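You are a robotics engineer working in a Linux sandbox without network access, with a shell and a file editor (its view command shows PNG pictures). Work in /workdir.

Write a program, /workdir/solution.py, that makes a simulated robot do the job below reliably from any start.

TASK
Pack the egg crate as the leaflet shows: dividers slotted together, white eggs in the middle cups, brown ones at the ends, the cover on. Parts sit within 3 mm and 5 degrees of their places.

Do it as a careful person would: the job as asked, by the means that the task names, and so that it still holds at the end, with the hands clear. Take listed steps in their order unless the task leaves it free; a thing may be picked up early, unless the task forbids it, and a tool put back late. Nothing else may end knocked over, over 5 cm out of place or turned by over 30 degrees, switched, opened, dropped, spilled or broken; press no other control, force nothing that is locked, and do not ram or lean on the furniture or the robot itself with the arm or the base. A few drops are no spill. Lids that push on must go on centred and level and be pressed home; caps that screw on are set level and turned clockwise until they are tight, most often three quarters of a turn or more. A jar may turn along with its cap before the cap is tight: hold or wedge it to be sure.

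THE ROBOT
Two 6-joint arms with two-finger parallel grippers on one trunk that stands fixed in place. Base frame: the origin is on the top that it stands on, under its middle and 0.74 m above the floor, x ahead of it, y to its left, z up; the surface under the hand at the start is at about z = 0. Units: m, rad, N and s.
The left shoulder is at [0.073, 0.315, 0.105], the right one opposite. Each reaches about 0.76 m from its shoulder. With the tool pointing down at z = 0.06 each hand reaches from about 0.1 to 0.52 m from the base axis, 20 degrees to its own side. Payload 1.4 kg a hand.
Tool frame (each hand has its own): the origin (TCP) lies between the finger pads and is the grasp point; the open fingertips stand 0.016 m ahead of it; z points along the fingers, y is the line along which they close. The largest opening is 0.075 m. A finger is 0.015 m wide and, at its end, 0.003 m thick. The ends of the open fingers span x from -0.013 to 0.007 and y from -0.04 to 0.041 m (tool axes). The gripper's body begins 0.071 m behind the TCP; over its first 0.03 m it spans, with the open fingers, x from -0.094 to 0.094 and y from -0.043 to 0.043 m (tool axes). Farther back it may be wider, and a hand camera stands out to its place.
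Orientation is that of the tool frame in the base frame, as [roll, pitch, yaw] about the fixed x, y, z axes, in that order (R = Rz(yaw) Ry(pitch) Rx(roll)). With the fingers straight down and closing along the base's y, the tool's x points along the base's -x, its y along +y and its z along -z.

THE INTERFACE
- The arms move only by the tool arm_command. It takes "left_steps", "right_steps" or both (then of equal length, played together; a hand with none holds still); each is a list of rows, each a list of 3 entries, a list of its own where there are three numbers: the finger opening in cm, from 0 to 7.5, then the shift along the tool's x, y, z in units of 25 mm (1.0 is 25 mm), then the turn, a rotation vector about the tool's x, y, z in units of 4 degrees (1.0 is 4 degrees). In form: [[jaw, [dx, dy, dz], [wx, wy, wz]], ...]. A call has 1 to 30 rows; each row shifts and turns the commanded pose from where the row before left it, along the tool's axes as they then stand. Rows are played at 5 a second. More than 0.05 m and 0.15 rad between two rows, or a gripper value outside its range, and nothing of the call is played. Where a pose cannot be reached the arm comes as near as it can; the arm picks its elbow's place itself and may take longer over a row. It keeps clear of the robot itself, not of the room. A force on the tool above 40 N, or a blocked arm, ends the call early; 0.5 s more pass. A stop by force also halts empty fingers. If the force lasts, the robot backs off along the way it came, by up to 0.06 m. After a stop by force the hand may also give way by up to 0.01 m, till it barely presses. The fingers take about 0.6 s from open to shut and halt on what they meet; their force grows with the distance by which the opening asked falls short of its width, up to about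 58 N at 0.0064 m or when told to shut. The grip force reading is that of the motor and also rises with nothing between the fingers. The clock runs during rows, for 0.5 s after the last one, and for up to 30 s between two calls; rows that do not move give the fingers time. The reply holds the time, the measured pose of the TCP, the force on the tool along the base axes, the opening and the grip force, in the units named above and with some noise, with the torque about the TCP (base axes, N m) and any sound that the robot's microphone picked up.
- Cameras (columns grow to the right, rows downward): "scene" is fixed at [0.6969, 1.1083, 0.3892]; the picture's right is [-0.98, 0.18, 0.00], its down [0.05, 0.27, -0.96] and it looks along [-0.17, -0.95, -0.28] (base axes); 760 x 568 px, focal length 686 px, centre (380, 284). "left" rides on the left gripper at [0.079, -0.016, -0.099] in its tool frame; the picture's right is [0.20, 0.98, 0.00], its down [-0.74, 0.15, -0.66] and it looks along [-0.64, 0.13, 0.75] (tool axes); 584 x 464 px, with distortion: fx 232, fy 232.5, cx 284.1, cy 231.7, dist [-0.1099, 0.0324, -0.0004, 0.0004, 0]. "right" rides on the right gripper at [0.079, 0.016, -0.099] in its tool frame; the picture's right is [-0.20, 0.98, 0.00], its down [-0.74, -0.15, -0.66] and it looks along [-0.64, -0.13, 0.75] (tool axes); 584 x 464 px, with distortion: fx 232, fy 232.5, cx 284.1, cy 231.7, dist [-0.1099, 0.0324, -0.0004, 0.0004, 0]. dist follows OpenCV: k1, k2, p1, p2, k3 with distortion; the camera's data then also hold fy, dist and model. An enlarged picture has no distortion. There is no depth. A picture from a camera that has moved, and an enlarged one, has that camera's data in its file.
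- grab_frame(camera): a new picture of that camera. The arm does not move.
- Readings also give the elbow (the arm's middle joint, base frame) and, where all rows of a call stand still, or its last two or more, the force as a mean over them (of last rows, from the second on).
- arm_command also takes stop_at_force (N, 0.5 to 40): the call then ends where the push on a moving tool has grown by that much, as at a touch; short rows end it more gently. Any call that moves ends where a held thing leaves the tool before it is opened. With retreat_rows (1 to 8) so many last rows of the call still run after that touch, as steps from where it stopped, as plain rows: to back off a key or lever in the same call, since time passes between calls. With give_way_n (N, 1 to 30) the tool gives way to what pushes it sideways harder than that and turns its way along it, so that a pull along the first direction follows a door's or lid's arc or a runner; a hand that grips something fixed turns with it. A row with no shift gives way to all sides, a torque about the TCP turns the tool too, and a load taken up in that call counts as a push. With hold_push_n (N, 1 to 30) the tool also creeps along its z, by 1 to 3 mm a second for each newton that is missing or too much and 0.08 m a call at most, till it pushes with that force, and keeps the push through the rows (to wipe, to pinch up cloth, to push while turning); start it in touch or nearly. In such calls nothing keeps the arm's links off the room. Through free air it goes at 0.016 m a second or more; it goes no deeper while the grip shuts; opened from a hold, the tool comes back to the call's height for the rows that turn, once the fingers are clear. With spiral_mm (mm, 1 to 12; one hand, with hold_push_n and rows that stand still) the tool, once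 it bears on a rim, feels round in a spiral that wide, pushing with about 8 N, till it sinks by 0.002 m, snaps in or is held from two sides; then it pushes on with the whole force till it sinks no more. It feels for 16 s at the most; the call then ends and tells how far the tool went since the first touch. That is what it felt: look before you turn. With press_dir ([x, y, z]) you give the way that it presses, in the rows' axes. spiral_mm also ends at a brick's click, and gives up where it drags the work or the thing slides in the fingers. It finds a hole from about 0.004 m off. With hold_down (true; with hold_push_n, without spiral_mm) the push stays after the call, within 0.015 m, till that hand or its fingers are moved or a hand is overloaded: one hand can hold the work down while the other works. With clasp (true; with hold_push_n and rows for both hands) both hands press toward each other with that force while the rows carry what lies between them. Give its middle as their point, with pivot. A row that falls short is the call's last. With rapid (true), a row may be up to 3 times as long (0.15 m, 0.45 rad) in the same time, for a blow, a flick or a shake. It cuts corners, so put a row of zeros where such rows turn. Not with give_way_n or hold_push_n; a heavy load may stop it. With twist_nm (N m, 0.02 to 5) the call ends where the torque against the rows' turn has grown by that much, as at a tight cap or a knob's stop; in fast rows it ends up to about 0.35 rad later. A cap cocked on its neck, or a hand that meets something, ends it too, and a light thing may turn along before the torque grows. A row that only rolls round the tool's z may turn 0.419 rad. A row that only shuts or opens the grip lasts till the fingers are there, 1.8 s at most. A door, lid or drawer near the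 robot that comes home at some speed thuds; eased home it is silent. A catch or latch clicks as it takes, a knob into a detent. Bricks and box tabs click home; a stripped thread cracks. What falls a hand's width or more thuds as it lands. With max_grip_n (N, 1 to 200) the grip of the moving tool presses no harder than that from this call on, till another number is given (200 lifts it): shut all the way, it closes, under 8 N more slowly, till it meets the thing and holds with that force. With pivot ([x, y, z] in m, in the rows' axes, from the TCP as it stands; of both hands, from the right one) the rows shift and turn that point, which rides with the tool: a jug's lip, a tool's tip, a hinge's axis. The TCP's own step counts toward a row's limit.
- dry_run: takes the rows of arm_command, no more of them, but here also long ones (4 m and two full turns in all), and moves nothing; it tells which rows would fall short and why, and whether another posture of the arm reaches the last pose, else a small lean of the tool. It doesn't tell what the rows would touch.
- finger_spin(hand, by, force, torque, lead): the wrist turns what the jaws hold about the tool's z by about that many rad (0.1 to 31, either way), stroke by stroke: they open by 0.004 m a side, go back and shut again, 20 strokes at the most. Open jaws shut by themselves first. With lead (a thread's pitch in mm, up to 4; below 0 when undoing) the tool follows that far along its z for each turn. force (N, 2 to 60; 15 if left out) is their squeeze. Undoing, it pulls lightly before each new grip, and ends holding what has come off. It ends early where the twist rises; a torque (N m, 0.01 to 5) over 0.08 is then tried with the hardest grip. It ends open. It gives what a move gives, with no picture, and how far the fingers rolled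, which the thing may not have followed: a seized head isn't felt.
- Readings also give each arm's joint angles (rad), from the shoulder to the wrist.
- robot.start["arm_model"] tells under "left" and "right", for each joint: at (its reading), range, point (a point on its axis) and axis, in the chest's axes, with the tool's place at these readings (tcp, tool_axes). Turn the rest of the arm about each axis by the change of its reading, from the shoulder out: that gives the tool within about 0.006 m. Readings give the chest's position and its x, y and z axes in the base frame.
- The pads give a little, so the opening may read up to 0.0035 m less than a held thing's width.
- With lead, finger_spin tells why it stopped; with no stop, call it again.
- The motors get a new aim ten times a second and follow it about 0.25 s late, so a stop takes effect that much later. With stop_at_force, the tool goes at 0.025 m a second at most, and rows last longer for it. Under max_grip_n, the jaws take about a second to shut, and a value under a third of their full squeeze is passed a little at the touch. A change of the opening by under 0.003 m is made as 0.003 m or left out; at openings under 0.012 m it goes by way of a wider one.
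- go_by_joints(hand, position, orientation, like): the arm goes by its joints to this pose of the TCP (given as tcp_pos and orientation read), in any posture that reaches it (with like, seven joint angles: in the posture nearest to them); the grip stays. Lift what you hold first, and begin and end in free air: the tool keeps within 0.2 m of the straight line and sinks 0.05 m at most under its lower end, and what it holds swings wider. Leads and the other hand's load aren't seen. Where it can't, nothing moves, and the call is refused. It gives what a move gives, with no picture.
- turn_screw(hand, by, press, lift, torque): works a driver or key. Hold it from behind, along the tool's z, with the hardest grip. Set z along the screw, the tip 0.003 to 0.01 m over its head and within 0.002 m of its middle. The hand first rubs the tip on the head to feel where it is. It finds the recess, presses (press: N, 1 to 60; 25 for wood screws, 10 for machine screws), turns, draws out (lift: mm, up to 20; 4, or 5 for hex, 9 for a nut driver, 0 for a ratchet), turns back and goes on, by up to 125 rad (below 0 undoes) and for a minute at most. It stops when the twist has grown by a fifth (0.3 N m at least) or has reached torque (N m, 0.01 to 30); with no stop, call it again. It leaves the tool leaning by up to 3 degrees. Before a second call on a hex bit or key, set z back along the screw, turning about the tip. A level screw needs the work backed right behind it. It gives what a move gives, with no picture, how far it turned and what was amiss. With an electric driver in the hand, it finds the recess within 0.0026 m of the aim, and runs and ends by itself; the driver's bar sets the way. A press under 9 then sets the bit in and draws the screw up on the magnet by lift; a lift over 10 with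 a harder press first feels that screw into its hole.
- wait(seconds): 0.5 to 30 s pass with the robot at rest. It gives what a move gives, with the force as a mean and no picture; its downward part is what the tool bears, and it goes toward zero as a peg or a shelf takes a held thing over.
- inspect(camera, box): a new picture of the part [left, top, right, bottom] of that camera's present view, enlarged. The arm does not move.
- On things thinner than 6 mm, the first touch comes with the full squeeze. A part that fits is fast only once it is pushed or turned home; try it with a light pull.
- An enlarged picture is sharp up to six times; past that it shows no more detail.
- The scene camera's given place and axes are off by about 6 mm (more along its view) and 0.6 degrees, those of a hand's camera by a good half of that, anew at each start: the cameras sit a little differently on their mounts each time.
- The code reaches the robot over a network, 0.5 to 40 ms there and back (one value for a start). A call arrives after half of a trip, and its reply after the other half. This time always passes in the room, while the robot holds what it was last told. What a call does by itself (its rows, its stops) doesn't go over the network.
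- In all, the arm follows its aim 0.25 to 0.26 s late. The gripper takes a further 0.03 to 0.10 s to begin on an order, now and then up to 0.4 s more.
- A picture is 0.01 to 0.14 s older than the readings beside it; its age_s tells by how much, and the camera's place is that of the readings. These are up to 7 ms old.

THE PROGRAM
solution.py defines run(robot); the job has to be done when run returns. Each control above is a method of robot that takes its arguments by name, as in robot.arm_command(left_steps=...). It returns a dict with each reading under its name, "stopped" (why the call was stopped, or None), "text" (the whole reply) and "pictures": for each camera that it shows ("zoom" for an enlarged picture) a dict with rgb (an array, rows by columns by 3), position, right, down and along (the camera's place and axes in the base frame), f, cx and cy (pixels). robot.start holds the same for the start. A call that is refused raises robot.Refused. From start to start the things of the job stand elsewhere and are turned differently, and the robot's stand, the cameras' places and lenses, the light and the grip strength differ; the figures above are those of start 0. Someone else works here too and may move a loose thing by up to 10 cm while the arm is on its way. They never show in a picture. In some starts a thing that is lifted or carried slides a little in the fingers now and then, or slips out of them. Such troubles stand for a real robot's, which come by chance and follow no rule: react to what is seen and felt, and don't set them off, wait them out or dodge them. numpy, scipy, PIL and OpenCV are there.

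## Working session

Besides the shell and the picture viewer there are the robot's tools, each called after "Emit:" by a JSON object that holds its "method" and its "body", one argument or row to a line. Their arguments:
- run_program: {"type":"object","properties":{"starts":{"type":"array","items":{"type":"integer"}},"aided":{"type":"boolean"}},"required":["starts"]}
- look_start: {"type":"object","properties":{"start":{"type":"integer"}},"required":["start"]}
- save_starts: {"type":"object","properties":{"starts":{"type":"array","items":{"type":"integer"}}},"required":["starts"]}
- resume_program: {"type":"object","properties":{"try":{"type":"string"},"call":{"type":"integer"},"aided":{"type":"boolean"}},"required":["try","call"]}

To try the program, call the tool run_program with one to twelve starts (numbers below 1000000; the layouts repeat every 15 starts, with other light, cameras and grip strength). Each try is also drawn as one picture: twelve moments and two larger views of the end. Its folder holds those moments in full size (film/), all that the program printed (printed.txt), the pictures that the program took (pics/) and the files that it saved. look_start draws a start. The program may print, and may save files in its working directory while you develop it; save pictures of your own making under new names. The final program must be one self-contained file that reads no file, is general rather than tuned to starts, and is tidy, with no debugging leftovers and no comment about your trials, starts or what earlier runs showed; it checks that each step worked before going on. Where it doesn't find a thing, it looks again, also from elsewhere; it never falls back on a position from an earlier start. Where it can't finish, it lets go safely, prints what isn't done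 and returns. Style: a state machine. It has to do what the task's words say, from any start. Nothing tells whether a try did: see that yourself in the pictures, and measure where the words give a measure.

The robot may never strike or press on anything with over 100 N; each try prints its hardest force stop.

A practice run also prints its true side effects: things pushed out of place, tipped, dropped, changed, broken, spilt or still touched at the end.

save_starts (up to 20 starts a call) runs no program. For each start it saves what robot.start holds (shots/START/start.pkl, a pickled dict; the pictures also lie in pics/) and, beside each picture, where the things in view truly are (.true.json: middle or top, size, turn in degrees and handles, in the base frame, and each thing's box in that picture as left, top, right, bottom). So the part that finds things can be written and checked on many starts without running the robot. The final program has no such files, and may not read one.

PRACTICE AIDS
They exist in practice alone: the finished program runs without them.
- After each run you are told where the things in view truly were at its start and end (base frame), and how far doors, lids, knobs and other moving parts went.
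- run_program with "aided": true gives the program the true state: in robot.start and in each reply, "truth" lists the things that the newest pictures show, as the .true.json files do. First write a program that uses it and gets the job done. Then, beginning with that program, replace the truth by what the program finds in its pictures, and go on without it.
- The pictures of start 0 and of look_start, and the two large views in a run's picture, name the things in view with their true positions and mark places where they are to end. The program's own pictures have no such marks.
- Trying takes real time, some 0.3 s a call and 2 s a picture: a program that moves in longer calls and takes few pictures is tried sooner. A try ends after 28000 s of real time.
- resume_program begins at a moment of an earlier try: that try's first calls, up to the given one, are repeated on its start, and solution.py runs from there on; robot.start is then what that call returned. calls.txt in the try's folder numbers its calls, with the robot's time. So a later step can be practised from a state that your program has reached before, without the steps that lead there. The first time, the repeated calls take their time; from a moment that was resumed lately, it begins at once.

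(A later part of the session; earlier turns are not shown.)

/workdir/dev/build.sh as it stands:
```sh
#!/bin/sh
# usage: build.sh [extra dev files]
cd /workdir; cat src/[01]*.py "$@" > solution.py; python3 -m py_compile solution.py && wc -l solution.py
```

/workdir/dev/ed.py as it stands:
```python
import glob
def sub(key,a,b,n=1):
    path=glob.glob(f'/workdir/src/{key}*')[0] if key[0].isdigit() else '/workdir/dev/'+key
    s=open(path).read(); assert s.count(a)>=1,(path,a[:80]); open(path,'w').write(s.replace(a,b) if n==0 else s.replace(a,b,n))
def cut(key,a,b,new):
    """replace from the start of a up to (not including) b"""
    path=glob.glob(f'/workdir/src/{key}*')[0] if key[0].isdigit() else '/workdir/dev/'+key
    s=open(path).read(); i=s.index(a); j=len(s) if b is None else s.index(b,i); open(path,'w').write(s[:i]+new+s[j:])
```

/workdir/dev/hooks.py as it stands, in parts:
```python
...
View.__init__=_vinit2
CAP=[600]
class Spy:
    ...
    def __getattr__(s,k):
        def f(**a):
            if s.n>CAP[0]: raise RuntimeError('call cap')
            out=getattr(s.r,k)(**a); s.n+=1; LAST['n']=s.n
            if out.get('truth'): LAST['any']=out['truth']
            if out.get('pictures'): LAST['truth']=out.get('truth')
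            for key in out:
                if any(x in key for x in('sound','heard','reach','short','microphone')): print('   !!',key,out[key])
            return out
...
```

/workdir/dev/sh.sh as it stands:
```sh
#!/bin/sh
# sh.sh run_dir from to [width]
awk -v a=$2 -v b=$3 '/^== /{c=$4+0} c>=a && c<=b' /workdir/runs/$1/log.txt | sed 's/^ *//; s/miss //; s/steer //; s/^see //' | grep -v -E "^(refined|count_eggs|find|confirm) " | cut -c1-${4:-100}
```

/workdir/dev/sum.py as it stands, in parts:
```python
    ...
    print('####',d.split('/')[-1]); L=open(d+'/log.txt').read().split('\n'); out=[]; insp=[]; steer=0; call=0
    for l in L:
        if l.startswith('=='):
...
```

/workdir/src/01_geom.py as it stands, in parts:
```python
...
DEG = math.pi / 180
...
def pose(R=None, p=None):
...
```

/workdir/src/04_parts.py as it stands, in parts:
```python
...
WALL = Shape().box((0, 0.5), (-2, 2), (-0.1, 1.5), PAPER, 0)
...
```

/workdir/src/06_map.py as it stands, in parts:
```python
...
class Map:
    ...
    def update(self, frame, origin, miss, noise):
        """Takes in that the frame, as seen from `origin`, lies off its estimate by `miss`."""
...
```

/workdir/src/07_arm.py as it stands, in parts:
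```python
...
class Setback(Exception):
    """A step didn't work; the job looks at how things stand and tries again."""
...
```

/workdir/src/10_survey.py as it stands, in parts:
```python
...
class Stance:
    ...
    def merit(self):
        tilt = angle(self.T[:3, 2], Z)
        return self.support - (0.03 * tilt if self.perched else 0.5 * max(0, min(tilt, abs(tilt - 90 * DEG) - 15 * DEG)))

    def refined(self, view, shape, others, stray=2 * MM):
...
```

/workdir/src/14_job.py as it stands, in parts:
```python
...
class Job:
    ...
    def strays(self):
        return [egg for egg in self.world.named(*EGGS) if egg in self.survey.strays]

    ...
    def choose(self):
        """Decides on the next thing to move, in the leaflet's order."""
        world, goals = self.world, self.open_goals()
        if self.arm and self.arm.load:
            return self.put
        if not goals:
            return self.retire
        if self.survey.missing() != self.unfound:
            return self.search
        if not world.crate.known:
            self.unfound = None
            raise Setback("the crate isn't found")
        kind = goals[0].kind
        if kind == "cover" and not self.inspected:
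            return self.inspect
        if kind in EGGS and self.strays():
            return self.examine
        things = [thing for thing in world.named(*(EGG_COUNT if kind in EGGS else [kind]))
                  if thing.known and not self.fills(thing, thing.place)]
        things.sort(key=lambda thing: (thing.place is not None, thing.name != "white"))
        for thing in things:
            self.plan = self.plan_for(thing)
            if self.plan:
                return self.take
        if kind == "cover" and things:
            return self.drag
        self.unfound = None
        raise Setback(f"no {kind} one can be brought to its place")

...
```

```bash
cd /workdir; python3 dev/sum.py 45
```

```text
#### 045_start37

  *None !! every row is in reach* 
  *None !! every row is in reach* 
  *None !! every row is in reach* [[] leaf 5/0.7 cove 6/-0.1 crat 4/0.3 long 4/0.3 b5 b4 w4 w4 b5 b5] L:long/25 
  *19 !! every row is in reach* 
  *19 !! every row is in reach* 
  *32 !! every row is in reach* 
  *32 !! every row is in reach* <14 pecks> L:short/15 
  *65 !! every row is in reach* 
  *65 !! every row is in reach* 
  *76 !! every row is in reach* 
  *76 !! every row is in reach* <7 pecks> L:short/15 
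  *97 !! every row is in reach* 
  *97 !! every row is in reach* 
  *109 !! every row is in reach* 
  *109 !! every row is in reach* <10 pecks> L:white/10 
  *135 !! every row is in reach* 
  *135 !! every row is in reach* DROP 
  *135 injected 1.* SEARCH@147 [[]] 
  *149 !! every row is in reach* 
  *149 !! every row is in reach* 
  *149 !! every row is in reach* EXAM(w,board,egg,79/79.5) L:white/10 
  *159 !! every row is in reach* 
  *159 !! every row is in reach* 
  *159 !! every row is in reach* DROP 
  *159 injected 2.* SEARCH@175 [[]] 
  *177 !! every row is in reach* 
  *177 !! every row is in reach* EXAM(w,board,egg,59/61.9) L:white/40 
  *185 !! every row is in reach* 
  *185 !! every row is in reach* 
  *198 !! every row is in reach* 
  *198 !! every row is in reach* 
  *198 the white one doesn't go in.* <8 pecks> 
  *218 !! every row is in reach* 
  *218 !! every row is in reach* 
  *218 The white one doesn't sit well.* L:white/8(SHELL 415,206,41->white 415,206) 
  *231 !! every row is in reach* 
  *231 !! every row is in reach* 
  *242 !! every row is in reach* 
  *242 !! every row is in reach* R:white/12 
  *258 !! every row is in reach* 
  *258 !! every row is in reach* 
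  *271 !! every row is in reach* 
  *271 !! every row is in reach* 
  *271 !! every row is in reach* L:brown/10 
  *288 !! every row is in reach* 
  *288 !! every row is in reach* 
  *288 !! every row is in reach* 
  *303 !! every row is in reach* 
  *303 !! every row is in reach* L:brown/10 
  *319 !! every row is in reach* 
  *319 !! every row is in reach* DROP 
  *319 injected 3.* SEARCH@329 [[]] 
  *331 !! every row is in reach* 
  *331 !! every row is in reach* EXAM(b,board,egg,38/32.7) L:brown/10 
  *339 !! every row is in reach* 
  *339 !! every row is in reach* 
  *339 !! every row is in reach* 
  *353 !! every row is in reach* 
  *353 !! every row is in reach* L:brown/10 
  *369 !! every row is in reach* 
  *369 !! every row is in reach* 
  *369 !! every row is in reach* 
  *383 !! every row is in reach* 
  *383 !! every row is in reach* L:brown/3 
  *401 !! every row is in reach* 
  *401 !! every row is in reach* 
  *414 !! every row is in reach* 
  *414 !! every row is in reach* 
  *432 !! every row is in reach* 
  *432 !! every row is in reach* 
  *432 The white one doesn't sit well.* INSP l0/0.3 s0/0.1 s0/0.1 b1/0.8 b0/0.7 b0/0.7 w0/0.6 w5/4.2 b1/2.4 L:white/4(SHELL 451,156,41->white 451,156) 
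  *438 !! every row is in reach* 
  *438 !! every row is in reach* 
  *448 !! every row is in reach* 
  *448 !! every row is in reach* 
  *462 !! every row is in reach* 
  *462 !! every row is in reach* INSP l0/0.2 s0/0.1 s0/0.1 b1/1.2 b0/0.3 b0/0.5 w0/0.6 w0/1.0 b1/1.8 
  *468 !! every row is in reach* 
  *468 !! every row is in reach* L:cover/50(END 771,338,0->spot 310,390) 
  *475 !! every row is in reach* 
  *475 !! every row is in reach* 
  *486 !! every row is in reach* 
  *486 !! every row is in reach* L:cover/10(HANDLE 310,390,-0->cover 430,178) 
  *503 !! every row is in reach* 
  *503 !! every row is in reach* 
  *514 !! every row is in reach* 
  *514 !! every row is in reach* 
  *532 !! every row is in reach* 
  *532 The crate is packed.*
#### 045_start41

  *None !! every row is in reach* 
  *None !! every row is in reach* 
  *None !! every row is in reach* [[] leaf 5/-0.3 cove 2/-0.6 crat 3/-0.2 long 3/-0.1 b3 b3 w3 w3 b4 b4] L:long/15 
  *15 !! every row is in reach* 
  *15 !! every row is in reach* 
  *29 !! every row is in reach* 
  *29 !! every row is in reach* <9 pecks> L:short/15 
  *54 !! every row is in reach* 
  *54 !! every row is in reach* 
  *67 !! every row is in reach* 
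  *67 !! every row is in reach* <8 pecks> L:short/15 
  *89 !! every row is in reach* 
  *89 !! every row is in reach* 
  *99 !! every row is in reach* 
  *99 !! every row is in reach* <9 pecks> L:white/30 
  *123 !! every row is in reach* 
  *123 !! every row is in reach* 
  *134 !! every row is in reach* 
  *134 !! every row is in reach* L:white/10 
  *148 !! every row is in reach* 
  *148 !! every row is in reach* 
  *160 !! every row is in reach* 
  *160 !! every row is in reach* L:brown/10 
  *176 !! every row is in reach* 
  *176 !! every row is in reach* DROP 
  *176 injected 1.* SEARCH@186 [[]] 
  *188 !! every row is in reach* EXAM(b,board,egg,9/167.4) L:brown/10 
  *190 !! every row is in reach* 
  *190 !! every row is in reach* 
  *200 !! every row is in reach* 
  *200 !! every row is in reach* L:brown/10 
  *214 !! every row is in reach* 
  *214 !! every row is in reach* DROP 
  *214 injected 2.* SEARCH@224 [[]] 
  *226 !! every row is in reach* 
  *226 !! every row is in reach* EXAM(b,board,egg,13/8.9) L:brown/20 
  *234 !! every row is in reach* 
  *234 !! every row is in reach* DROP 
  *234 injected 3.* SEARCH@247 [[]] 
  *249 !! every row is in reach* 
  *249 !! every row is in reach* EXAM(b,board,egg,73/75.6) L:brown/1 
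  *257 !! every row is in reach* 
  *257 !! every row is in reach* 
  *270 !! every row is in reach* 
  *270 !! every row is in reach* L:brown/33(SHELL 81,22,38->egg 137,85) 
  *285 !! every row is in reach* 
  *285 !! every row is in reach* J:brown 
  *299 !! every row is in reach* 
  *299 !! every row is in reach* L:brown/14 
  *315 !! every row is in reach* 
  *315 !! every row is in reach* DROP 
  *315 injected 4.* SEARCH@329 [[]] 
  *331 !! every row is in reach* 
  *331 !! every row is in reach* EXAM(b,,None,84/84.5) L:brown/4(SHELL 259,127,21->egg 137,85) 
  *337 !! every row is in reach* 
  *337 !! every row is in reach* DROP 
  *337 injected 5.* SEARCH@349 [[]] 
  *351 !! every row is in reach* 
  *351 !! every row is in reach* EXAM(b,,None,84/84.2) L:brown/14(SHELL 258,128,21->egg 137,85) 
  *357 !! every row is in reach* 
  *357 !! every row is in reach* 
  *369 !! every row is in reach* 
  *369 !! every row is in reach* L:brown/8 
  *385 !! every row is in reach* 
  *385 !! every row is in reach* DROP 
  *385 injected 6.* SEARCH@396 [[]] 
  *398 !! every row is in reach* 
  *398 !! every row is in reach* EXAM(b,board,egg,71/72.0) L:brown/2(SHELL 142,79,39->egg 193,140) 
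  *406 !! every row is in reach* 
  *406 !! every row is in reach* 
  *418 !! every row is in reach* 
  *418 !! every row is in reach* L:brown/7 
  *434 !! every row is in reach* 
  *434 !! every row is in reach* 
  *446 !! every row is in reach* 
  *446 !! every row is in reach* 
  *461 no brown one can be brought to its place.* SEARCH@462 [[]] 
  *463 no brown one can be brought to its place.* SEARCH@463 [[]] 
  *464 no brown one can be brought to its place.* SEARCH@464 [[]] 
  *465 no brown one can be brought to its place.* SEARCH@465 [[]] 
  *466 no brown one can be brought to its place.* 
  *466 !! every row is in reach* 
  *466 Not done: brown, cover not in place.*
#### 045_start44

  *None !! every row is in reach* 
  *None !! every row is in reach* 
  *None !! every row is in reach* 
  *None !! every row is in reach* 
  *None !! every row is in reach* 
  *None !! every row is in reach* 
  *None !! every row is in reach* 
  *None !! every row is in reach* 
  *None !! every row is in reach* 
  *None !! every row is in reach* 
  *None !! every row is in reach* 
  *None !! every row is in reach* 
  *None !! every row is in reach* 
  *None !! every row is in reach* 
  *None !! every row is in reach* 
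  *None !! every row is in reach* 
  *None !! every row is in reach* 
  *None !! every row is in reach* 
  *None !! every row is in reach* 
  *None !! every row is in reach* [[] leaf 3/-0.2 cove 4/0.2 crat 4/0.5 long 4/0.1 w4 b3 b3 w3 b5(tilt 80/84 h111) b3(tilt 83/84 h47)] L:long/25 
  *75 !! every row is in reach* 
  *75 !! every row is in reach* 
  *91 !! every row is in reach* 
  *91 !! every row is in reach* <14 pecks> L:short/25 
  *129 !! every row is in reach* 
  *129 !! every row is in reach* 
  *141 !! every row is in reach* 
  *141 !! every row is in reach* <8 pecks> L:short/15 
  *166 !! every row is in reach* 
  *166 !! every row is in reach* 
  *175 !! every row is in reach* 
  *175 !! every row is in reach* <8 pecks> 
  *200 !! every row is in reach* 
  *200 !! every row is in reach* EXAM(b,,None,84/84.3) 
  *206 !! every row is in reach* 
  *206 !! every row is in reach* 
  *206 !! every row is in reach* 
  *206 !! every row is in reach* EXAM(b,,None,84/83.6) L:brown/44(SHELL 242,192,21->brown 334,204) 
  *217 !! every row is in reach* 
  *217 !! every row is in reach* DROP 
  *217 injected 1.* SEARCH@229 
  *229 !! every row is in reach* 
  *229 !! every row is in reach* [[]] 
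  *238 !! every row is in reach* 
  *238 !! every row is in reach* EXAM(b,,None,74/71.4) L:brown/24(SHELL -2,-135,21->egg 208,126) 
  *244 !! every row is in reach* 
  *244 !! every row is in reach* 
  *244 the brown one isn't where it was.* SEARCH@252 
  *252 !! every row is in reach* 
  *252 !! every row is in reach* 
  *252 !! every row is in reach* 
  *252 !! every row is in reach* 
  *252 !! every row is in reach* 
  *252 !! every row is in reach* 
  *252 !! every row is in reach* [[]] 
  *277 !! every row is in reach* 
  *277 !! every row is in reach* 
  *277 !! every row is in reach* 
  *277 !! every row is in reach* EXAM(b,,None,84/81.5) L:brown/31(SHELL 232,186,21->brown 334,204) 
  *291 !! every row is in reach* 
  *291 !! every row is in reach* DROP 
  *291 injected 2.* SEARCH@306 [[]] 
  *308 !! every row is in reach* 
  *308 !! every row is in reach* EXAM(b,,None,84/84.5) R:brown/31(SHELL -76,-145,21->egg 153,-40) 
  *314 !! every row is in reach* 
  *314 !! right hand would fall short row 3 (row 3: the arm would meet the ro* 
  *314 the right arm finds no free way.* R:brown/18(SHELL -76,-146,21->egg 154,-40) 
  *320 !! every row is in reach* 
  *320 !! every row is in reach* DROP 
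  *320 injected 3.* SEARCH@333 [[]] 
  *335 !! every row is in reach* 
  *335 !! every row is in reach* 
  *335 !! every row is in reach* 
  *335 !! every row is in reach* EXAM(b,,None,84/81.9) L:brown/21(SHELL 261,199,21->egg 208,126) 
  *348 !! every row is in reach* 
  *348 !! every row is in reach* 
  *361 !! every row is in reach* 
  *361 !! every row is in reach* R:brown/19(SHELL -74,-148,21->egg 154,-39) 
  *376 !! every row is in reach* 
  *376 !! every row is in reach* 
  *389 !! every row is in reach* 
  *389 the right arm finds no free way.* 
  *392 !! every row is in reach* 
  *392 !! every row is in reach* L:white/10 
  *406 !! every row is in reach* 
  *406 !! every row is in reach* 
  *406 !! every row is in reach* 
  *421 !! every row is in reach* 
  *421 !! every row is in reach* L:white/10 
  *436 !! every row is in reach* 
  *436 !! every row is in reach* DROP 
  *436 injected 4.* SEARCH@446 [[]] 
  *448 !! every row is in reach* 
  *448 !! every row is in reach* EXAM(w,board,egg,61/60.2) L:white/0(SHELL 100,9,38->egg 264,71) 
  *456 !! every row is in reach* 
  *456 !! every row is in reach* DROP 
  *456 injected 5.* SEARCH@470 [[]] 
  *472 !! every row is in reach* 
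  *472 !! every row is in reach* EXAM(w,,None,74/75.9) R:white/29(SHELL_TIGHTLY 51,54,21->egg 264,71) 
  *478 !! every row is in reach* 
  *478 !! every row is in reach* 
  *478 !! right hand would fall short row 3 (row 3: the arm would meet the ro* 
  *478 the right arm finds no free way.* R:white/15(SHELL_TIGHTLY 51,53,20->egg 264,71) 
  *486 !! every row is in reach* 
  *486 !! right hand would fall short row 3 (row 3: the arm would meet the ro* 
  *486 the right arm finds no free way.* L:white/40(SHELL_TIGHTLY 51,53,20->egg 264,71) 
  *492 !! every row is in reach* 
  *492 !! every row is in reach* 
  *492 !! left hand would fall short row 3 (row 3: the arm would meet the rob* 
  *492 the left arm finds no free way.* R:white/15(SHELL_TIGHTLY 51,53,20->egg 264,71) 
  *500 !! every row is in reach* 
  *500 !! every row is in reach* 
  *500 !! right hand would fall short row 3 (row 3: the arm would meet the ro* 
  *500 the right arm finds no free way.* R:white/34(SHELL_TIGHTLY 51,53,20->egg 264,71) 
  *508 !! every row is in reach* 
  *508 !! every row is in reach* 
  *508 !! right hand would fall short row 3 (row 3: the arm would meet the ro* 
  *508 the right arm finds no free way.* R:white/32(SHELL_TIGHTLY 51,53,20->egg 264,71) 
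  *516 !! every row is in reach* 
  *516 !! right hand would fall short row 3 (row 3: the arm would meet the ro* 
  *516 the right arm finds no free way.* 
  *522 !! every row is in reach* 
  *522 Not done: brown, brown, white, brown, brown, cover not in place.*
```

```bash
cd /workdir; cat > /tmp/e.py <<'EOF'
exec(open('/workdir/dev/ed.py').read())
sub('10','''        return self.support - (0.03 * tilt if self.perched else 0.5 * max(0, min(tilt, abs(tilt - 90 * DEG) - 15 * DEG)))
''','''        if self.perched:
            return self.support - 0.03 * tilt - 0.25 * max(0, tilt - 100 * DEG)
        return self.support - 0.5 * max(0, min(tilt, abs(tilt - 90 * DEG) - 15 * DEG))
''')
sub('14','''        self.unfound = None
        raise Setback(f"no {kind} one''','''        self.unfound = None
        self.survey.strays.update(things)
        raise Setback(f"no {kind} one''')
EOF
python3 /tmp/e.py; sed -i "s/if any(x in key for x in('sound','heard','reach','short','microphone')): print/if any(x in key for x in('sound','heard','reach','short','microphone')) and 'every row' not in key: print/" dev/hooks.py; sed -i "s/    for l in L:/    for l in [l for l in L if 'every row' not in l]:/" dev/sum.py
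sh dev/build.sh dev/hooks.py dev/job.py; sed -i 's/CAP=\[600\]/CAP=[1000]/' dev/hooks.py;  sh dev/build.sh dev/hooks.py dev/job.py
```

```text
2574 solution.py
2574 solution.py
```

Emit:
{"method": "run_program", "body": {
  "starts": [31,32,33,34,35,38,39,40],
  "aided": true
}}

```text
start 31: the program ran to its end; ended at 456 s after 364 calls; force stops 0; side effects: none; picture: runs/046_start31/film.png
truly, at the start (base frame, m): egg crate middle [0.403, 0.153, 0.014], turned -126.0 degrees; long divider middle [0.583, 0.435, 0.019], turned -135.0 degrees; short divider middle [0.52, 0.499, 0.019], turned -135.0 degrees; short divider middle [0.552, 0.467, 0.019], turned -135.0 degrees; brown hen egg middle [0.211, 0.015, 0.038], turned -135.0 degrees; white hen egg middle [0.267, 0.07, 0.038], turned -135.0 degrees; brown hen egg middle [0.156, -0.04, 0.038], turned -135.0 degrees; brown hen egg middle [0.211, 0.125, 0.038], turned -135.0 degrees; white hen egg middle [0.101, 0.015, 0.038], turned -135.0 degrees; brown hen egg middle [0.156, 0.07, 0.038], turned -135.0 degrees; crate cover middle [0.758, 0.305, 0.047], turned 93.0 degrees; leaflet middle [0.516, -0.074, 0.133], turned -126.0 degrees
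truly, at the end (base frame, m): egg crate middle [0.403, 0.153, 0.014], turned -126.0 degrees; long divider middle [0.403, 0.152, 0.024], turned -126.0 degrees; short divider middle [0.42, 0.177, 0.024], turned 144.0 degrees; short divider middle [0.385, 0.128, 0.024], turned 144.0 degrees; brown hen egg middle [0.415, 0.219, 0.041], turned -67.0 degrees; white hen egg middle [0.379, 0.171, 0.041], turned -81.0 degrees; brown hen egg middle [0.392, 0.087, 0.041], turned -51.0 degrees; brown hen egg middle [0.343, 0.122, 0.041], turned -81.0 degrees; white hen egg middle [0.427, 0.135, 0.041], turned 39.0 degrees; brown hen egg middle [0.463, 0.183, 0.041], turned -51.0 degrees; crate cover middle [0.403, 0.153, 0.058], turned 54.0 degrees; leaflet middle [0.516, -0.074, 0.133], turned -126.0 degrees
setbacks 0 reseats 0 open [] calls 364 cpu 70

start 32: the program ran to its end; ended at 474 s after 398 calls; force stops 0; side effects: none; picture: runs/046_start32/film.png
truly, at the start (base frame, m): egg crate middle [0.405, 0.184, 0.014], turned -94.0 degrees; long divider middle [0.583, 0.364, 0.019], turned -135.0 degrees; short divider middle [0.52, 0.428, 0.019], turned -135.0 degrees; short divider middle [0.552, 0.396, 0.019], turned -135.0 degrees; brown hen egg middle [0.211, -0.056, 0.038], turned -135.0 degrees; white hen egg middle [0.267, -0.001, 0.038], turned -135.0 degrees; brown hen egg middle [0.156, -0.111, 0.038], turned -135.0 degrees; brown hen egg middle [0.211, 0.054, 0.038], turned -135.0 degrees; white hen egg middle [0.101, -0.056, 0.038], turned -135.0 degrees; brown hen egg middle [0.156, -0.001, 0.038], turned -135.0 degrees; crate cover middle [0.778, 0.288, 0.047], turned -179.0 degrees; leaflet middle [0.57, -0.136,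 0.133], turned -134.0 degrees
truly, at the end (base frame, m): egg crate middle [0.404, 0.184, 0.014], turned -94.0 degrees; short divider middle [0.402, 0.154, 0.024], turned 176.0 degrees; short divider middle [0.406, 0.214, 0.024], turned 176.0 degrees; brown hen egg middle [0.437, 0.242, 0.041], turned -123.0 degrees; white hen egg middle [0.434, 0.182, 0.041], turned -124.0 degrees; brown hen egg middle [0.43, 0.122, 0.041], turned -109.0 degrees; brown hen egg middle [0.378, 0.246, 0.041], turned -124.0 degrees; white hen egg middle [0.374, 0.186, 0.041], turned -108.0 degrees; brown hen egg middle [0.37, 0.126, 0.041], turned -18.0 degrees; crate cover middle [0.403, 0.183, 0.058], turned 86.0 degrees; leaflet middle [0.57, -0.136, 0.133], turned -134.0 degrees
setbacks 3 reseats 0 open [] calls 398 cpu 83

start 33: the program ran to its end; ended at 389 s after 304 calls; force stops 0; side effects: none; picture: runs/046_start33/film.png
truly, at the start (base frame, m): egg crate middle [0.463, 0.164, 0.014], turned 70.0 degrees; long divider middle [0.583, 0.435, 0.019], turned -135.0 degrees; short divider middle [0.52, 0.499, 0.019], turned -135.0 degrees; short divider middle [0.552, 0.467, 0.019], turned -135.0 degrees; brown hen egg middle [0.211, 0.015, 0.038], turned -135.0 degrees; white hen egg middle [0.267, 0.07, 0.038], turned -135.0 degrees; brown hen egg middle [0.033, -0.156, 0.022], turned -47.0 degrees; brown hen egg middle [0.211, 0.125, 0.038], turned -135.0 degrees; white hen egg middle [0.101, 0.015, 0.038], turned -135.0 degrees; brown hen egg middle [0.156, 0.07, 0.038], turned -135.0 degrees; crate cover middle [0.803, 0.331, 0.047], turned 13.0 degrees; leaflet middle [0.544, -0.077, 0.133], turned -135.0 degrees
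truly, at the end (base frame, m): egg crate middle [0.461, 0.164, 0.014], turned 69.0 degrees; long divider middle [0.462, 0.163, 0.024], turned -111.0 degrees; short divider middle [0.52, 0.499, 0.019], turned -135.0 degrees; short divider middle [0.531, 0.472, 0.013], turned -134.0 degrees; brown hen egg middle [0.211, 0.015, 0.038], turned -135.0 degrees; white hen egg middle [0.267, 0.07, 0.038], turned -135.0 degrees; brown hen egg middle [0.033, -0.156, 0.022], turned -47.0 degrees; brown hen egg middle [0.211, 0.125, 0.038], turned -135.0 degrees; white hen egg middle [0.101, 0.015, 0.038], turned -135.0 degrees; brown hen egg middle [0.156, 0.07, 0.038], turned -135.0 degrees; crate cover middle [0.803, 0.331, 0.047], turned 13.0 degrees; leaflet middle [0.544, -0.077, 0.133], turned -135.0 degrees
setbacks 5 reseats 0 open ['short', 'short', 'brown', 'brown', 'white', 'white', 'brown', 'brown', 'cover'] calls 304 cpu 56

start 34: the program ran to its end; ended at 488 s after 389 calls; force stops 0; side effects: none; picture: runs/046_start34/film.png
truly, at the start (base frame, m): egg crate middle [0.391, 0.246, 0.014], turned -112.0 degrees; long divider middle [0.583, 0.435, 0.019], turned -135.0 degrees; short divider middle [0.52, 0.499, 0.019], turned -135.0 degrees; short divider middle [0.552, 0.467, 0.019], turned -135.0 degrees; brown hen egg middle [0.211, 0.015, 0.038], turned -135.0 degrees; white hen egg middle [0.267, 0.07, 0.038], turned -135.0 degrees; brown hen egg middle [0.156, -0.04, 0.038], turned -135.0 degrees; brown hen egg middle [0.211, 0.125, 0.038], turned -135.0 degrees; white hen egg middle [0.101, 0.015, 0.038], turned -135.0 degrees; brown hen egg middle [0.156, 0.07, 0.038], turned -135.0 degrees; crate cover middle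 [0.747, 0.358, 0.047], turned -147.0 degrees; leaflet middle [0.499, -0.087, 0.133], turned -138.0 degrees
truly, at the end (base frame, m): egg crate middle [0.39, 0.246, 0.014], turned -112.0 degrees; long divider middle [0.39, 0.245, 0.024], turned -112.0 degrees; short divider middle [0.402, 0.274, 0.024], turned 157.0 degrees; short divider middle [0.379, 0.218, 0.024], turned 158.0 degrees; brown hen egg middle [0.385, 0.312, 0.041], turned -50.0 degrees; white hen egg middle [0.362, 0.257, 0.041], turned -67.0 degrees; brown hen egg middle [0.395, 0.179, 0.041], turned -127.0 degrees; brown hen egg middle [0.34, 0.202, 0.041], turned -67.0 degrees; white hen egg middle [0.418, 0.234, 0.041], turned 37.0 degrees; brown hen egg middle [0.441, 0.29, 0.041], turned -35.0 degrees; crate cover middle [0.39, 0.245, 0.058], turned -112.0 degrees; leaflet middle [0.499, -0.087, 0.133], turned -138.0 degrees
setbacks 2 reseats 0 open [] calls 389 cpu 82

start 35: the simulator could not run this start; take another

start 38: the program ran to its end; ended at 602 s after 459 calls; force stops 0; side effects: none; picture: runs/046_start38/film.png
truly, at the start (base frame, m): egg crate middle [0.277, 0.104, 0.014], turned 13.0 degrees; long divider middle [0.305, 0.32, 0.019], turned -90.0 degrees; short divider middle [0.215, 0.32, 0.019], turned -90.0 degrees; short divider middle [0.26, 0.32, 0.019], turned -90.0 degrees; brown hen egg middle [0.499, -0.245, 0.022], turned 99.0 degrees; white hen egg middle [0.339, -0.162, 0.038], turned -90.0 degrees; brown hen egg middle [0.251, -0.388, 0.021], turned -92.0 degrees; brown hen egg middle [0.261, -0.162, 0.038], turned -90.0 degrees; white hen egg middle [0.261, -0.318, 0.038], turned -90.0 degrees; brown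 hen egg middle [0.261, -0.24, 0.038], turned -90.0 degrees; crate cover middle [0.465, 0.387, 0.047], turned 133.0 degrees; leaflet middle [0.618, -0.171, 0.133], turned -93.0 degrees
truly, at the end (base frame, m): egg crate middle [0.277, 0.104, 0.014], turned 13.0 degrees; long divider middle [0.277, 0.103, 0.024], turned -167.0 degrees; short divider middle [0.306, 0.111, 0.024], turned 103.0 degrees; short divider middle [0.247, 0.097, 0.024], turned 103.0 degrees; brown hen egg middle [0.342, 0.089, 0.041], turned -34.0 degrees; white hen egg middle [0.27, 0.133, 0.041], turned -63.0 degrees; brown hen egg middle [0.328, 0.147, 0.041], turned 45.0 degrees; brown hen egg middle [0.212, 0.119, 0.041], turned -62.0 degrees; white hen egg middle [0.284, 0.075, 0.041], turned -32.0 degrees; brown hen egg middle [0.225, 0.061, 0.041], turned -46.0 degrees; crate cover middle [0.277, 0.103, 0.058], turned -167.0 degrees; leaflet middle [0.618, -0.171, 0.133], turned -93.0 degrees
setbacks 0 reseats 0 open [] calls 459 cpu 103

start 39: the program ran to its end; ended at 495 s after 401 calls; force stops 0; side effects: none; picture: runs/046_start39/film.png
truly, at the start (base frame, m): egg crate middle [0.428, 0.185, 0.014], turned -59.0 degrees; long divider middle [0.583, 0.364, 0.019], turned -135.0 degrees; short divider middle [0.52, 0.428, 0.019], turned -135.0 degrees; short divider middle [0.552, 0.396, 0.019], turned -135.0 degrees; brown hen egg middle [0.211, -0.056, 0.038], turned -135.0 degrees; white hen egg middle [0.267, -0.001, 0.038], turned -135.0 degrees; brown hen egg middle [0.156, -0.111, 0.038], turned -135.0 degrees; brown hen egg middle [0.332, 0.161, 0.023], turned -90.0 degrees; white hen egg middle [0.101, -0.056, 0.038], turned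 -135.0 degrees; brown hen egg middle [0.156, -0.001, 0.038], turned -135.0 degrees; crate cover middle [0.734, 0.197, 0.047], turned 47.0 degrees; leaflet middle [0.527, -0.087, 0.133], turned -136.0 degrees
truly, at the end (base frame, m): egg crate middle [0.428, 0.185, 0.014], turned -59.0 degrees; long divider middle [0.427, 0.186, 0.024], turned 121.0 degrees; short divider middle [0.443, 0.16, 0.024], turned -149.0 degrees; short divider middle [0.411, 0.21, 0.024], turned -148.0 degrees; brown hen egg middle [0.422, 0.252, 0.041], turned -89.0 degrees; white hen egg middle [0.402, 0.17, 0.041], turned -89.0 degrees; brown hen egg middle [0.434, 0.119, 0.041], turned -73.0 degrees; brown hen egg middle [0.485, 0.15, 0.041], turned 122.0 degrees; white hen egg middle [0.453, 0.201, 0.041], turned -73.0 degrees; brown hen egg middle [0.371, 0.221, 0.041], turned -73.0 degrees; crate cover middle [0.427, 0.185, 0.058], turned -59.0 degrees
setbacks 0 reseats 0 open [] calls 401 cpu 80

start 40: the program ran to its end; ended at 581 s after 449 calls; force stops 0; side effects: none; picture: runs/046_start40/film.png
truly, at the start (base frame, m): egg crate middle [0.49, 0.213, 0.014], turned 150.0 degrees; long divider middle [0.619, 0.4, 0.019], turned -135.0 degrees; short divider middle [0.555, 0.463, 0.019], turned -135.0 degrees; short divider middle [0.587, 0.431, 0.019], turned -135.0 degrees; brown hen egg middle [0.247, -0.021, 0.038], turned -135.0 degrees; white hen egg middle [0.302, 0.035, 0.038], turned -135.0 degrees; brown hen egg middle [0.195, -0.168, 0.021], turned -12.0 degrees; brown hen egg middle [0.247, 0.09, 0.038], turned -135.0 degrees; white hen egg middle [0.136, -0.021, 0.038], turned -135.0 degrees; brown hen egg middle [0.192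, 0.035, 0.038], turned -135.0 degrees; crate cover middle [0.819, 0.236, 0.047], turned -84.0 degrees; leaflet middle [0.495, -0.159, 0.133], turned -143.0 degrees
truly, at the end (base frame, m): egg crate middle [0.49, 0.213, 0.014], turned 150.0 degrees; long divider middle [0.49, 0.213, 0.024], turned 149.0 degrees; short divider middle [0.516, 0.197, 0.024], turned -120.0 degrees; short divider middle [0.464, 0.227, 0.024], turned -120.0 degrees; brown hen egg middle [0.557, 0.208, 0.041], turned -60.0 degrees; white hen egg middle [0.474, 0.187, 0.041], turned -75.0 degrees; brown hen egg middle [0.526, 0.157, 0.041], turned -98.0 degrees; brown hen egg middle [0.423, 0.217, 0.041], turned -75.0 degrees; white hen egg middle [0.505, 0.239, 0.041], turned -45.0 degrees; brown hen egg middle [0.453, 0.269, 0.041], turned -61.0 degrees; crate cover middle [0.491, 0.211, 0.058], turned 150.0 degrees; leaflet middle [0.495, -0.159, 0.133], turned -143.0 degrees
setbacks 1 reseats 0 open [] calls 449 cpu 93
```

```bash
cd /workdir; python3 dev/sum.py 46 | cut -c1-900
```

```text
#### 046_start31
[[] leaf 6/0.5 cove 10/0.8 crat 6/0.1 long 9/0.5 b4 w5 b4 b3 w3 b3] L:long/25 <8 pecks> L:short/20 <10 pecks> L:short/15 <9 pecks> L:white/10 L:white/10 L:brown/10 L:brown/10 L:brown/10 L:brown/10 INSP l0/0.2 s0/0.2 s0/0.2 b1/1.7 w1/1.4 b0/0.4 b1/1.8 w1/1.3 b1/1.1 L:cover/50(END 756,312,0->spot 310,390) L:cover/10(HANDLE 310,390,0->cover 403,156) 
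  *362 The crate is packed.*
#### 046_start32
[[] leaf 15/-0.7 cove 11/-0.1 crat 11/-0.1 long 12/0.1 b11 b11 w10 w10 b11 b11] L:long/25 <14 pecks> L:short/20 <9 pecks> L:short/15 <9 pecks> L:white/10 L:white/10 L:brown/10 L:brown/10 L:brown/10 L:brown/10 INSP l0/0.1 s0/0.1 s0/0.0 b0/0.3 b1/2.3 w0/1.2 w1/1.5 b0/1.6 b0/1.2 L:cover/70(HANDLE_FROM_AFAR 788,284,0->spot 400,510) L:cover/15(HANDLE 401,510,-0->cover 411,180) 
  *343 the left arm stopped: stopped in row 8 (left hand): the held thing lef* SEARCH@352 [[]] L:cover/15(HANDLE 397,512,0->cover 410,178) 
  *354 the left arm stopped: stopped in row 6 (left hand): the held thing lef* SEARCH@364 [[]] L:cover/30(HANDLE 395,510,-0->cover 410,178) 
  *376 the crate one isn't where it was.* 
  *396 The crate is packed.*
#### 046_start33
[[] leaf 7/0.2 cove 7/0.4 crat 6/-0.1 long 7/0.0 b7 w6 b7 b7 w7 b8(tilt 94/95 h46)] L:long/25 <6 pecks> L:short/20 
  *64 the short one doesn't go in.* <18 pecks> 
  *106 the short one doesn't go in.* <16 pecks> 
  *145 the short one doesn't go in.* <17 pecks> 
  *187 the short one doesn't go in.* <17 pecks> 
  *228 the short one doesn't go in.* <18 pecks> 
  *269 Not done: short, short, brown, brown, white, white, brown, brown, cove*
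#### 046_start34
[[] leaf 13/0.0 cove 11/0.2 crat 11/-0.3 long 10/-0.4 b11 w12 b11 b11 w12 b12] L:long/25 <15 pecks> L:short/15 
  *66 the grip on the short one failed.* L:short/25 <9 pecks> L:short/20 <10 pecks> L:white/10 L:white/20 L:brown/10 L:brown/10 J:brown L:brown/10 L:brown/10 INSP l0/0.2 s0/0.1 s0/0.2 b2/2.6 w1/0.6 b2/2.5 b1/1.2 w1/0.5 b1/0.8 L:cover/65(HANDLE_FROM_AFAR 735,355,-0->spot 370,540) 
  *352 the left arm stopped: stopped in row 17 (left hand): the held thing le* SEARCH@354 [[]] L:cover/35(HANDLE 580,449,0->cover 379,242) J:cover J:cover 
  *387 The crate is packed.*
#### 046_start38
[[] leaf 9/-0.1 cove 8/-0.1 crat 7/0.0 long 8/-0.3 w5 b5 b6 w6 b24(tilt 106/101 h36) b3(tilt 86/84 h-41)] L:long/0 <12 pecks> L:short/10 <12 pecks> L:short/0 <15 pecks> EXAM(b,,None,101/100.7) EXAM(b,,None,84/86.0) R:brown/31(SHELL 505,-250,22->egg 343,-320) R:brown/6(SHELL 255,-391,21->egg 344,-242) R:white/10 L:white/30 R:brown/10 L:brown/20 R:brown/14 R:brown/17 INSP l0/0.0 s0/0.2 s0/0.1 w0/1.8 b1/2.2 b1/1.6 w1/0.9 b1/1.2 b1/0.8 L:cover/20(HANDLE 474,385,-0->cover 285,102) <5 pecks> 
  *457 The crate is packed.*
#### 046_start39
[[] leaf 5/-0.1 cove 1/-0.2 crat 1/0.3 long 1/-0.2 w3 b2 b2 w2 b2 b7(tilt 73/113 h89)] L:long/25 <14 pecks> L:short/20 <7 pecks> L:short/15 <8 pecks> EXAM(b,,None,113/111.3) L:brown/21(SHELL 352,165,24->egg 228,54) L:white/10 L:white/10 L:brown/10 L:brown/10 L:brown/10 L:brown/16 INSP l0/0.4 s0/0.1 s0/0.1 w0/2.8 b0/2.4 b1/1.2 w0/0.8 b0/2.1 b1/1.5 L:cover/50(END 752,202,0->spot 310,480) L:cover/20(HANDLE 310,480,0->cover 446,189) 
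  *399 The crate is packed.*
#### 046_start40
[[] leaf 4/0.1 cove 3/-0.1 crat 4/-0.4 long 3/-0.2 b4 w4 b4 b4 w4 b6(tilt 85/84 h-89)] L:long/35 <17 pecks> L:short/25 <10 pecks> L:short/25 <6 pecks> EXAM(b,,None,84/86.5) R:brown/37(SHELL 192,-168,21->brown 418,217) 
  *149 the right arm finds no free way.* R:brown/26(SHELL 190,-167,21->egg 187,-75) L:white/10 L:white/10 L:brown/10 L:brown/10 L:brown/20 L:brown/48 INSP l0/0.1 s0/0.0 s0/0.0 b2/2.3 w1/1.4 b1/0.8 b0/1.9 w0/1.2 b1/2.1 DRAG@362 L:cover/50(END 754,245,0->spot 340,390) L:cover/20(HANDLE 340,390,0->cover 490,215) 
  *447 The crate is packed.*
```

```bash
cd /workdir; sh dev/sh.sh 046_start33 18 146 120 | grep -v "^v[0-9]* left crate: " | head -90
```

```text
== put call 30 cpu 17
HELD long est-true [ 0.32 -0.29  1.75] yaw 0.2 tilt 2/1.2
v15 scene crate: s0.94 n712 (0.1 0.1 0.1 | -0.00 0.04 0.01)
v15 scene long: s0.86 n176 (-0.1 -0.7 -0.9 | -1.52 -0.56 0.01)
HELD long est-true [ 0.62 -0.92  0.83] yaw 0.1 tilt 1/1.1
v16 left long: s0.27 n50 (-0.2 0.2 -0.2 | 0.21 -0.14 0.02)
v16 left long wide: s0.38 n69 (0.9 0.6 5.6 | 1.01 0.63 -0.45)
HELD long est-true [ 0.72 -0.14  0.34] yaw -0.0 tilt 0/0.3
z 33.1 (0.3 0.1 -11.2 | -0.16 -0.06 0.01) drop 4.5 Fz 1.1
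z 27.9 (0.5 -0.6 -8.6 | -0.24 -0.22 -0.02) drop 4.5 Fz -0.4
z 25.3 (-0.3 0.0 -7.3 | -0.17 -0.03 -0.01) drop 4.5 Fz 0.4
z 21.1 (-0.4 -0.3 -5.2 | -0.16 -0.00 -0.06) drop 7.5 Fz 1.0
z 12.9 (-0.4 -0.4 -1.1 | -0.08 0.03 -0.09) drop 7.5 Fz 0.5
z 11.0 (-0.6 -0.2 -0.1 | -0.07 0.21 -0.06) drop 7.5 Fz 1.7
grip (0.012,) -> 12.2 0.0
v18 left long: s0.41 n151 (0.4 0.6 0.2 | 0.16 0.25 -0.28)
v18 left long wide: s0.46 n144 (0.1 6.0 -3.4 | 3.00 3.25 -0.33)
long TRUE d[ 5.42  1.79 -0.2 ] tilt 0 (est 0.0)
== choose call 51 cpu 20
PLAN left short at [557.11 467.76   5.91] BY_EDGE cost 1.79 tilt 20 -> short [458.1  136.62  10.82]
== take call 51 cpu 20
v19 left left: s0.89 n140 (-0.2 -0.4 0.4 | 0.10 -0.03 0.25)
v19 left rack: s0.74 n183 (-0.2 0.6 -0.3 | 0.12 -0.16 0.16)
v19 left short: s0.64 n160 (0.8 1.1 -1.8 | 0.88 0.32 0.12)
v20 left rack: s0.72 n148 (0.3 -0.5 0.3 | -0.28 -0.29 -0.31)
v20 left short: s0.54 n147 (0.1 0.6 -0.4 | 0.57 0.47 0.01)
v20 left short wide: s0.57 n146 (0.1 0.9 -0.6 | 0.84 0.66 -0.02)
grip (0, 200) -> 3.2 57.6
v21 left short: s0.61 n66 (-0.2 0.5 -0.1 | 0.28 0.57 0.36)
v21 left short wide: s0.62 n67 (0.1 1.1 -1.3 | -0.00 0.87 0.46)
short TRUE d[5.33 1.16 0.17] tilt 1 (est 1.7)
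== put call 64 cpu 22
HELD short est-true [ 0.51 -0.55  0.2 ] yaw -0.0 tilt 0/0.4
v23 scene crate: s0.95 n741 (0.1 0.3 0.1 | 0.03 0.05 0.00)
v23 scene short: s0.75 n163 (-0.0 0.2 -0.2 | -0.17 0.08 0.16)
HELD short est-true [ 0.34 -0.86  0.11] yaw 0.5 tilt 1/0.4
v24 left short: s0.42 n45 (-0.1 -0.1 -0.0 | -0.15 0.10 -0.17)
v24 left short wide: s0.45 n48 (0.8 -0.5 -1.6 | 0.24 0.23 -0.54)
HELD short est-true [ 0.6  -0.71  2.4 ] yaw 0.9 tilt 2/0.2
z 42.2 (0.4 0.3 -15.7 | 0.10 0.04 0.07) drop 7.5 Fz -0.6
z 38.1 (-0.5 0.6 -13.6 | 0.10 0.12 0.04) drop 8.8 Fz 0.7
z 31.7 (0.3 0.3 -10.5 | 0.08 -0.08 -0.08) drop 5.8 Fz 0.7
z 30.4 (-0.4 0.4 -9.8 | 0.11 -0.00 -0.08) drop 7.0 Fz 0.8
z 30.0 (-1.2 0.7 -9.6 | 0.17 0.16 -0.05) drop 8.0 Fz 1.5
z 29.8 (-2.0 1.5 -0.0 | 0.00 0.00 -0.09) drop 8.5 Fz 3.1
z 26.5 (1.5 -0.5 -7.9 | -0.08 -0.16 -0.02) drop 8.0 Fz 3.1
z 26.5 (2.0 -0.5 -0.0 | -0.00 -0.00 -0.03) drop 8.1 Fz 3.6
z 29.3 (-4.2 1.8 -0.0 | 0.00 0.00 -0.04) drop 11.0 Fz 1.9
z 26.6 (2.4 -1.0 -0.0 | -0.00 -0.00 0.15) drop 8.2 Fz 6.5
z 25.7 (1.1 -0.2 -0.0 | 0.00 0.00 -0.09) drop 8.3 Fz 1.2
z 26.6 (1.7 -0.6 -0.0 | -0.00 0.00 0.16) drop 9.2 Fz 5.5
z 29.0 (-5.9 2.4 -0.0 | 0.00 0.00 -0.02) drop 11.6 Fz 4.6
z 27.0 (2.5 -1.4 -0.0 | -0.00 0.00 0.12) drop 9.6 Fz 5.2
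z 26.7 (3.1 -0.9 -0.0 | -0.00 0.00 0.07) drop 9.3 Fz 7.5
z 28.3 (1.7 -0.0 -0.0 | -0.00 0.00 0.45) drop 10.9 Fz 6.4
z 29.1 (-7.3 2.8 -0.0 | 0.00 0.00 -0.41) drop 11.7 Fz 3.2
z 26.5 (4.3 -1.3 -0.0 | -0.00 -0.00 0.42) drop 9.1 Fz 6.2
Setback: the short one doesn't go in.
== recover call 105 cpu 28
== choose call 106 cpu 28
== put call 106 cpu 28
HELD short est-true [ 0.32 -0.21  2.49] yaw 0.4 tilt 2/0.3
v39 scene crate: s0.94 n737 (0.6 0.5 0.0 | 0.01 0.06 0.14)
v39 scene short: s0.80 n172 (-0.9 -0.1 -2.3 | -1.26 2.25 1.17)
HELD short est-true [0.46 0.36 0.25] yaw 1.0 tilt 2/2.1
v40 left short: s0.42 n49 (0.0 -0.2 -0.0 | 0.48 0.14 -0.78)
v40 left short wide: s0.36 n45 (-1.5 0.6 -3.6 | 5.51 10.97 -1.28)
HELD short est-true [0.91 0.19 0.14] yaw 0.8 tilt 0/0.2
z 40.8 (0.3 0.4 -15.1 | 0.06 -0.08 0.10) drop 7.5 Fz -0.3
z 34.4 (-0.1 0.2 -11.8 | 0.11 0.11 0.06) drop 7.5 Fz -0.8
z 29.0 (-0.3 0.4 -9.2 | 0.08 0.31 0.07) drop 4.5 Fz 0.0
z 26.3 (-0.3 0.2 -7.8 | 0.00 0.19 0.00) drop 4.5 Fz 1.9
z 26.2 (-1.0 0.7 -0.0 | 0.00 0.00 0.01) drop 4.7 Fz 0.8
z 26.5 (1.0 -0.1 -0.0 | -0.00 0.00 -0.04) drop 4.9 Fz 4.7
z 26.7 (0.4 0.7 -0.0 | 0.00 0.00 0.02) drop 5.2 Fz 3.1
z 26.7 (-0.2 1.0 -0.0 | 0.00 0.00 -0.03) drop 5.1 Fz 3.1
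z 26.6 (1.3 -0.7 -0.0 | -0.00 0.00 0.04) drop 5.0 Fz 2.6
z 26.3 (-1.5 0.6 -0.0 | 0.00 0.00 0.22) drop 4.7 Fz 1.1
z 26.7 (-0.8 0.7 -0.0 | 0.00 0.00 -0.28) drop 5.2 Fz 3.9
z 25.5 (0.3 -0.3 -0.0 | 0.00 0.00 0.05) drop 4.2 Fz 0.1
z 26.4 (1.4 -0.1 -0.0 | 0.00 0.00 0.06) drop 5.1 Fz 0.6
z 26.6 (0.1 0.9 -0.0 | 0.00 0.00 0.41) drop 5.3 Fz 3.3
z 26.6 (-1.9 0.5 -0.0 | 0.00 0.00 -0.28) drop 5.3 Fz 2.5
z 26.5 (1.0 0.4 -0.0 | 0.00 0.00 0.31) drop 5.2 Fz 3.1
Setback: the short one doesn't go in.
== recover call 144 cpu 35
== choose call 145 cpu 35
== put call 145 cpu 35
HELD short est-true [ 0.2  -0.41 -0.3 ] yaw 0.4 tilt 0/0.2
v55 scene crate: s0.93 n730 (0.1 0.7 0.1 | 0.00 0.06 0.04)
```

```bash
cd /workdir; sh dev/sh.sh 046_start33 145 310 120 | grep -v "^v[0-9]* left crate: " | awk '/^z /{gsub(/[()|]/,""); printf "[%s %s,%s %s] ",$2,$3,$4,$8; next}{print}' | cut -c1-520 | head -50; grep -h "HELD short" runs/046_start3[1248]/log.txt | awk 'NR%3==0' | cut -c8-
```

```text
== choose call 145 cpu 35
== put call 145 cpu 35
HELD short est-true [ 0.2  -0.41 -0.3 ] yaw 0.4 tilt 0/0.2
v55 scene crate: s0.93 n730 (0.1 0.7 0.1 | 0.00 0.06 0.04)
v55 scene short: s0.76 n164 (-0.0 -0.5 0.2 | -2.71 0.36 1.46)
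HELD short est-true [ 1.   -0.24  0.68] yaw 1.8 tilt 0/0.9
v56 left short: s0.28 n32 (-0.3 0.5 -0.1 | 0.27 -0.09 -0.38)
v56 left short wide: s0.33 n36 (-0.5 0.3 -2.7 | 1.47 1.64 -0.97)
HELD short est-true [ 0.27 -0.11  0.37] yaw 1.1 tilt 1/0.4
[39.1 0.3,-0.2 -0.06] [32.4 0.3,-0.6 -0.08] [30.6 0.1,0.1 -0.02] [28.1 0.3,-0.2 -0.02] [26.9 -0.5,0.1 -0.08] [26.8 -0.4,1.7 0.28] [27.0 -0.7,0.9 0.11] [27.1 0.1,0.6 0.12] [27.2 0.4,0.3 -0.07] [26.9 1.5,-0.2 -0.03] [26.9 -1.3,0.4 0.16] [27.0 -1.3,0.1 -0.10] [26.4 0.2,-0.6 -0.04] [26.6 2.9,-1.3 -0.01] [26.8 -1.9,1.2 0.37] [27.0 -2.0,-0.2 -0.09] [26.6 1.3,-0.6 0.05] Setback: the short one doesn't go in.
== recover call 186 cpu 41
== choose call 187 cpu 41
== put call 187 cpu 41
HELD short est-true [ 0.   -1.11  4.61] yaw 1.3 tilt 5/0.2
v71 scene crate: s0.94 n733 (-0.0 0.6 0.3 | -0.00 0.04 -0.02)
v71 scene short: s0.70 n147 (-1.2 -0.1 -4.7 | -0.11 4.23 1.14)
HELD short est-true [0.45 0.02 0.81] yaw 1.7 tilt 5/4.3
v72 left short: s0.41 n50 (-0.2 0.1 -0.0 | 0.96 0.11 -1.41)
v72 left short wide: s0.36 n53 (-2.3 1.5 -4.1 | 4.60 10.30 -0.73)
HELD short est-true [ 0.56 -0.26  0.33] yaw 1.7 tilt 1/0.1
[41.0 0.1,0.2 0.16] [35.4 0.1,-0.3 0.09] [32.7 -0.3,0.3 0.12] [29.8 0.1,0.2 -0.09] [28.2 -0.6,0.2 -0.10] [27.3 -0.4,0.9 0.05] [27.0 -0.4,0.9 0.11] [27.0 -0.3,0.8 0.12] [26.8 -0.7,0.9 0.00] [26.4 1.9,-0.3 0.10] [27.0 -1.6,0.5 -0.06] [26.0 0.9,-0.8 -0.18] [26.5 -0.3,-0.5 -0.09] [26.3 2.7,-0.9 0.05] [27.2 -1.2,1.1 0.59] [27.1 -1.9,0.4 -0.20] [26.3 1.9,0.1 0.25] Setback: the short one doesn't go in.
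== recover call 227 cpu 48
== choose call 228 cpu 48
== put call 228 cpu 48
HELD short est-true [ 0.26 -0.56  0.62] yaw 1.5 tilt 1/0.1
v87 scene crate: s0.95 n740 (0.0 0.5 0.1 | -0.01 0.05 -0.04)
v87 scene short: s0.68 n148 (-0.3 -0.2 -0.2 | -1.26 0.17 0.86)
HELD short est-true [ 0.32 -0.24  0.47] yaw 1.8 tilt 1/0.4
v88 left short: s0.50 n62 (-0.2 0.4 -0.2 | 1.98 -0.13 -1.56)
v88 left short wide: s0.44 n60 (-1.9 1.2 -2.5 | 2.90 2.71 -1.26)
HELD short est-true [ 1.28 -0.33 -0.09] yaw 0.6 tilt 1/0.1
[42.7 0.7,1.0 0.18] [41.1 0.2,0.5 0.15] [37.5 -0.0,0.4 0.04] [32.3 -0.1,0.4 0.04] [30.5 -0.0,0.2 0.04] [27.0 -0.1,0.2 -0.02] [26.9 -0.7,0.8 -0.00] [26.5 -1.0,-0.1 -0.20] [26.5 0.5,-1.1 -0.24] [26.7 0.1,-0.8 -0.10] [26.7 0.4,0.5 0.07] [26.7 -1.1,0.0 0.28] [26.6 -1.8,0.0 -0.15] [26.1 1.4,-1.2 -0.05] [26.7 1.8,0.6 0.01] [26.7 -0.6,0.8 0.46] [26.6 -1.3,0.2 -0.29] [26.6 0.8,0.2 0.49] Setback: the short one doesn't go in.
== recover call 268 cpu 56
== retire call 269 cpu 56
[67.0 0.0,0.0 0.00] [65.3 0.2,-0.8 -0.07] [64.1 0.3,-0.7 -0.05] [64.0 -0.1,-0.6 -0.03] [64.0 -0.1,-0.6 -0.03] [64.0 -0.2,-0.3 -0.10] [63.4 -0.5,0.1 -0.05] [58.5 0.0,-0.1 0.05] [53.9 0.5,-0.1 0.05] [50.4 0.3,-0.2 0.07] [46.5 0.1,-0.0 0.07] [42.7 0.3,0.1 0.05] [39.1 -0.1,0.1 -0.10] [36.0 -0.1,-0.1 -0.17] [35.3 -0.2,-0.4 -0.02] [33.3 0.1,-0.1 -0.02] [33.1 -0.3,0.3 0.01] [31.3 0.0,0.2 0.05] [30.5 -0.3,0.2 -0.07] [30.5 -0.2,0.1 -0.07] [28.5 -0.1,-0.1 0.14] [27.5 -0.2,0.1 0.14] [25.7 0.1,0.1 0.09] [24.6 0.2,0.1 0.12] [21
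Not done: short, short, brown, brown, white, white, brown, brown, cover not in place.
 short est-true [ 0.12 -0.29 -0.62] yaw 0.6 tilt 0/0.1
 short est-true [ 0.56  0.78 -0.44] yaw 0.9 tilt 1/0.2
 short est-true [0.55 0.02 0.29] yaw -0.2 tilt 0/0.2
 short est-true [-0.21 -0.77 -0.21] yaw -0.0 tilt 0/0.1
 short est-true [-0.45  0.38 -0.21] yaw 0.6 tilt 0/0.1
 short est-true [ 0.44 -0.26 -0.81] yaw 0.7 tilt 0/0.2
 short est-true [-0.04  0.6  -0.25] yaw 0.1 tilt 0/0.1
 short est-true [ 0.32  0.05 -0.03] yaw -0.2 tilt 0/0.1
```

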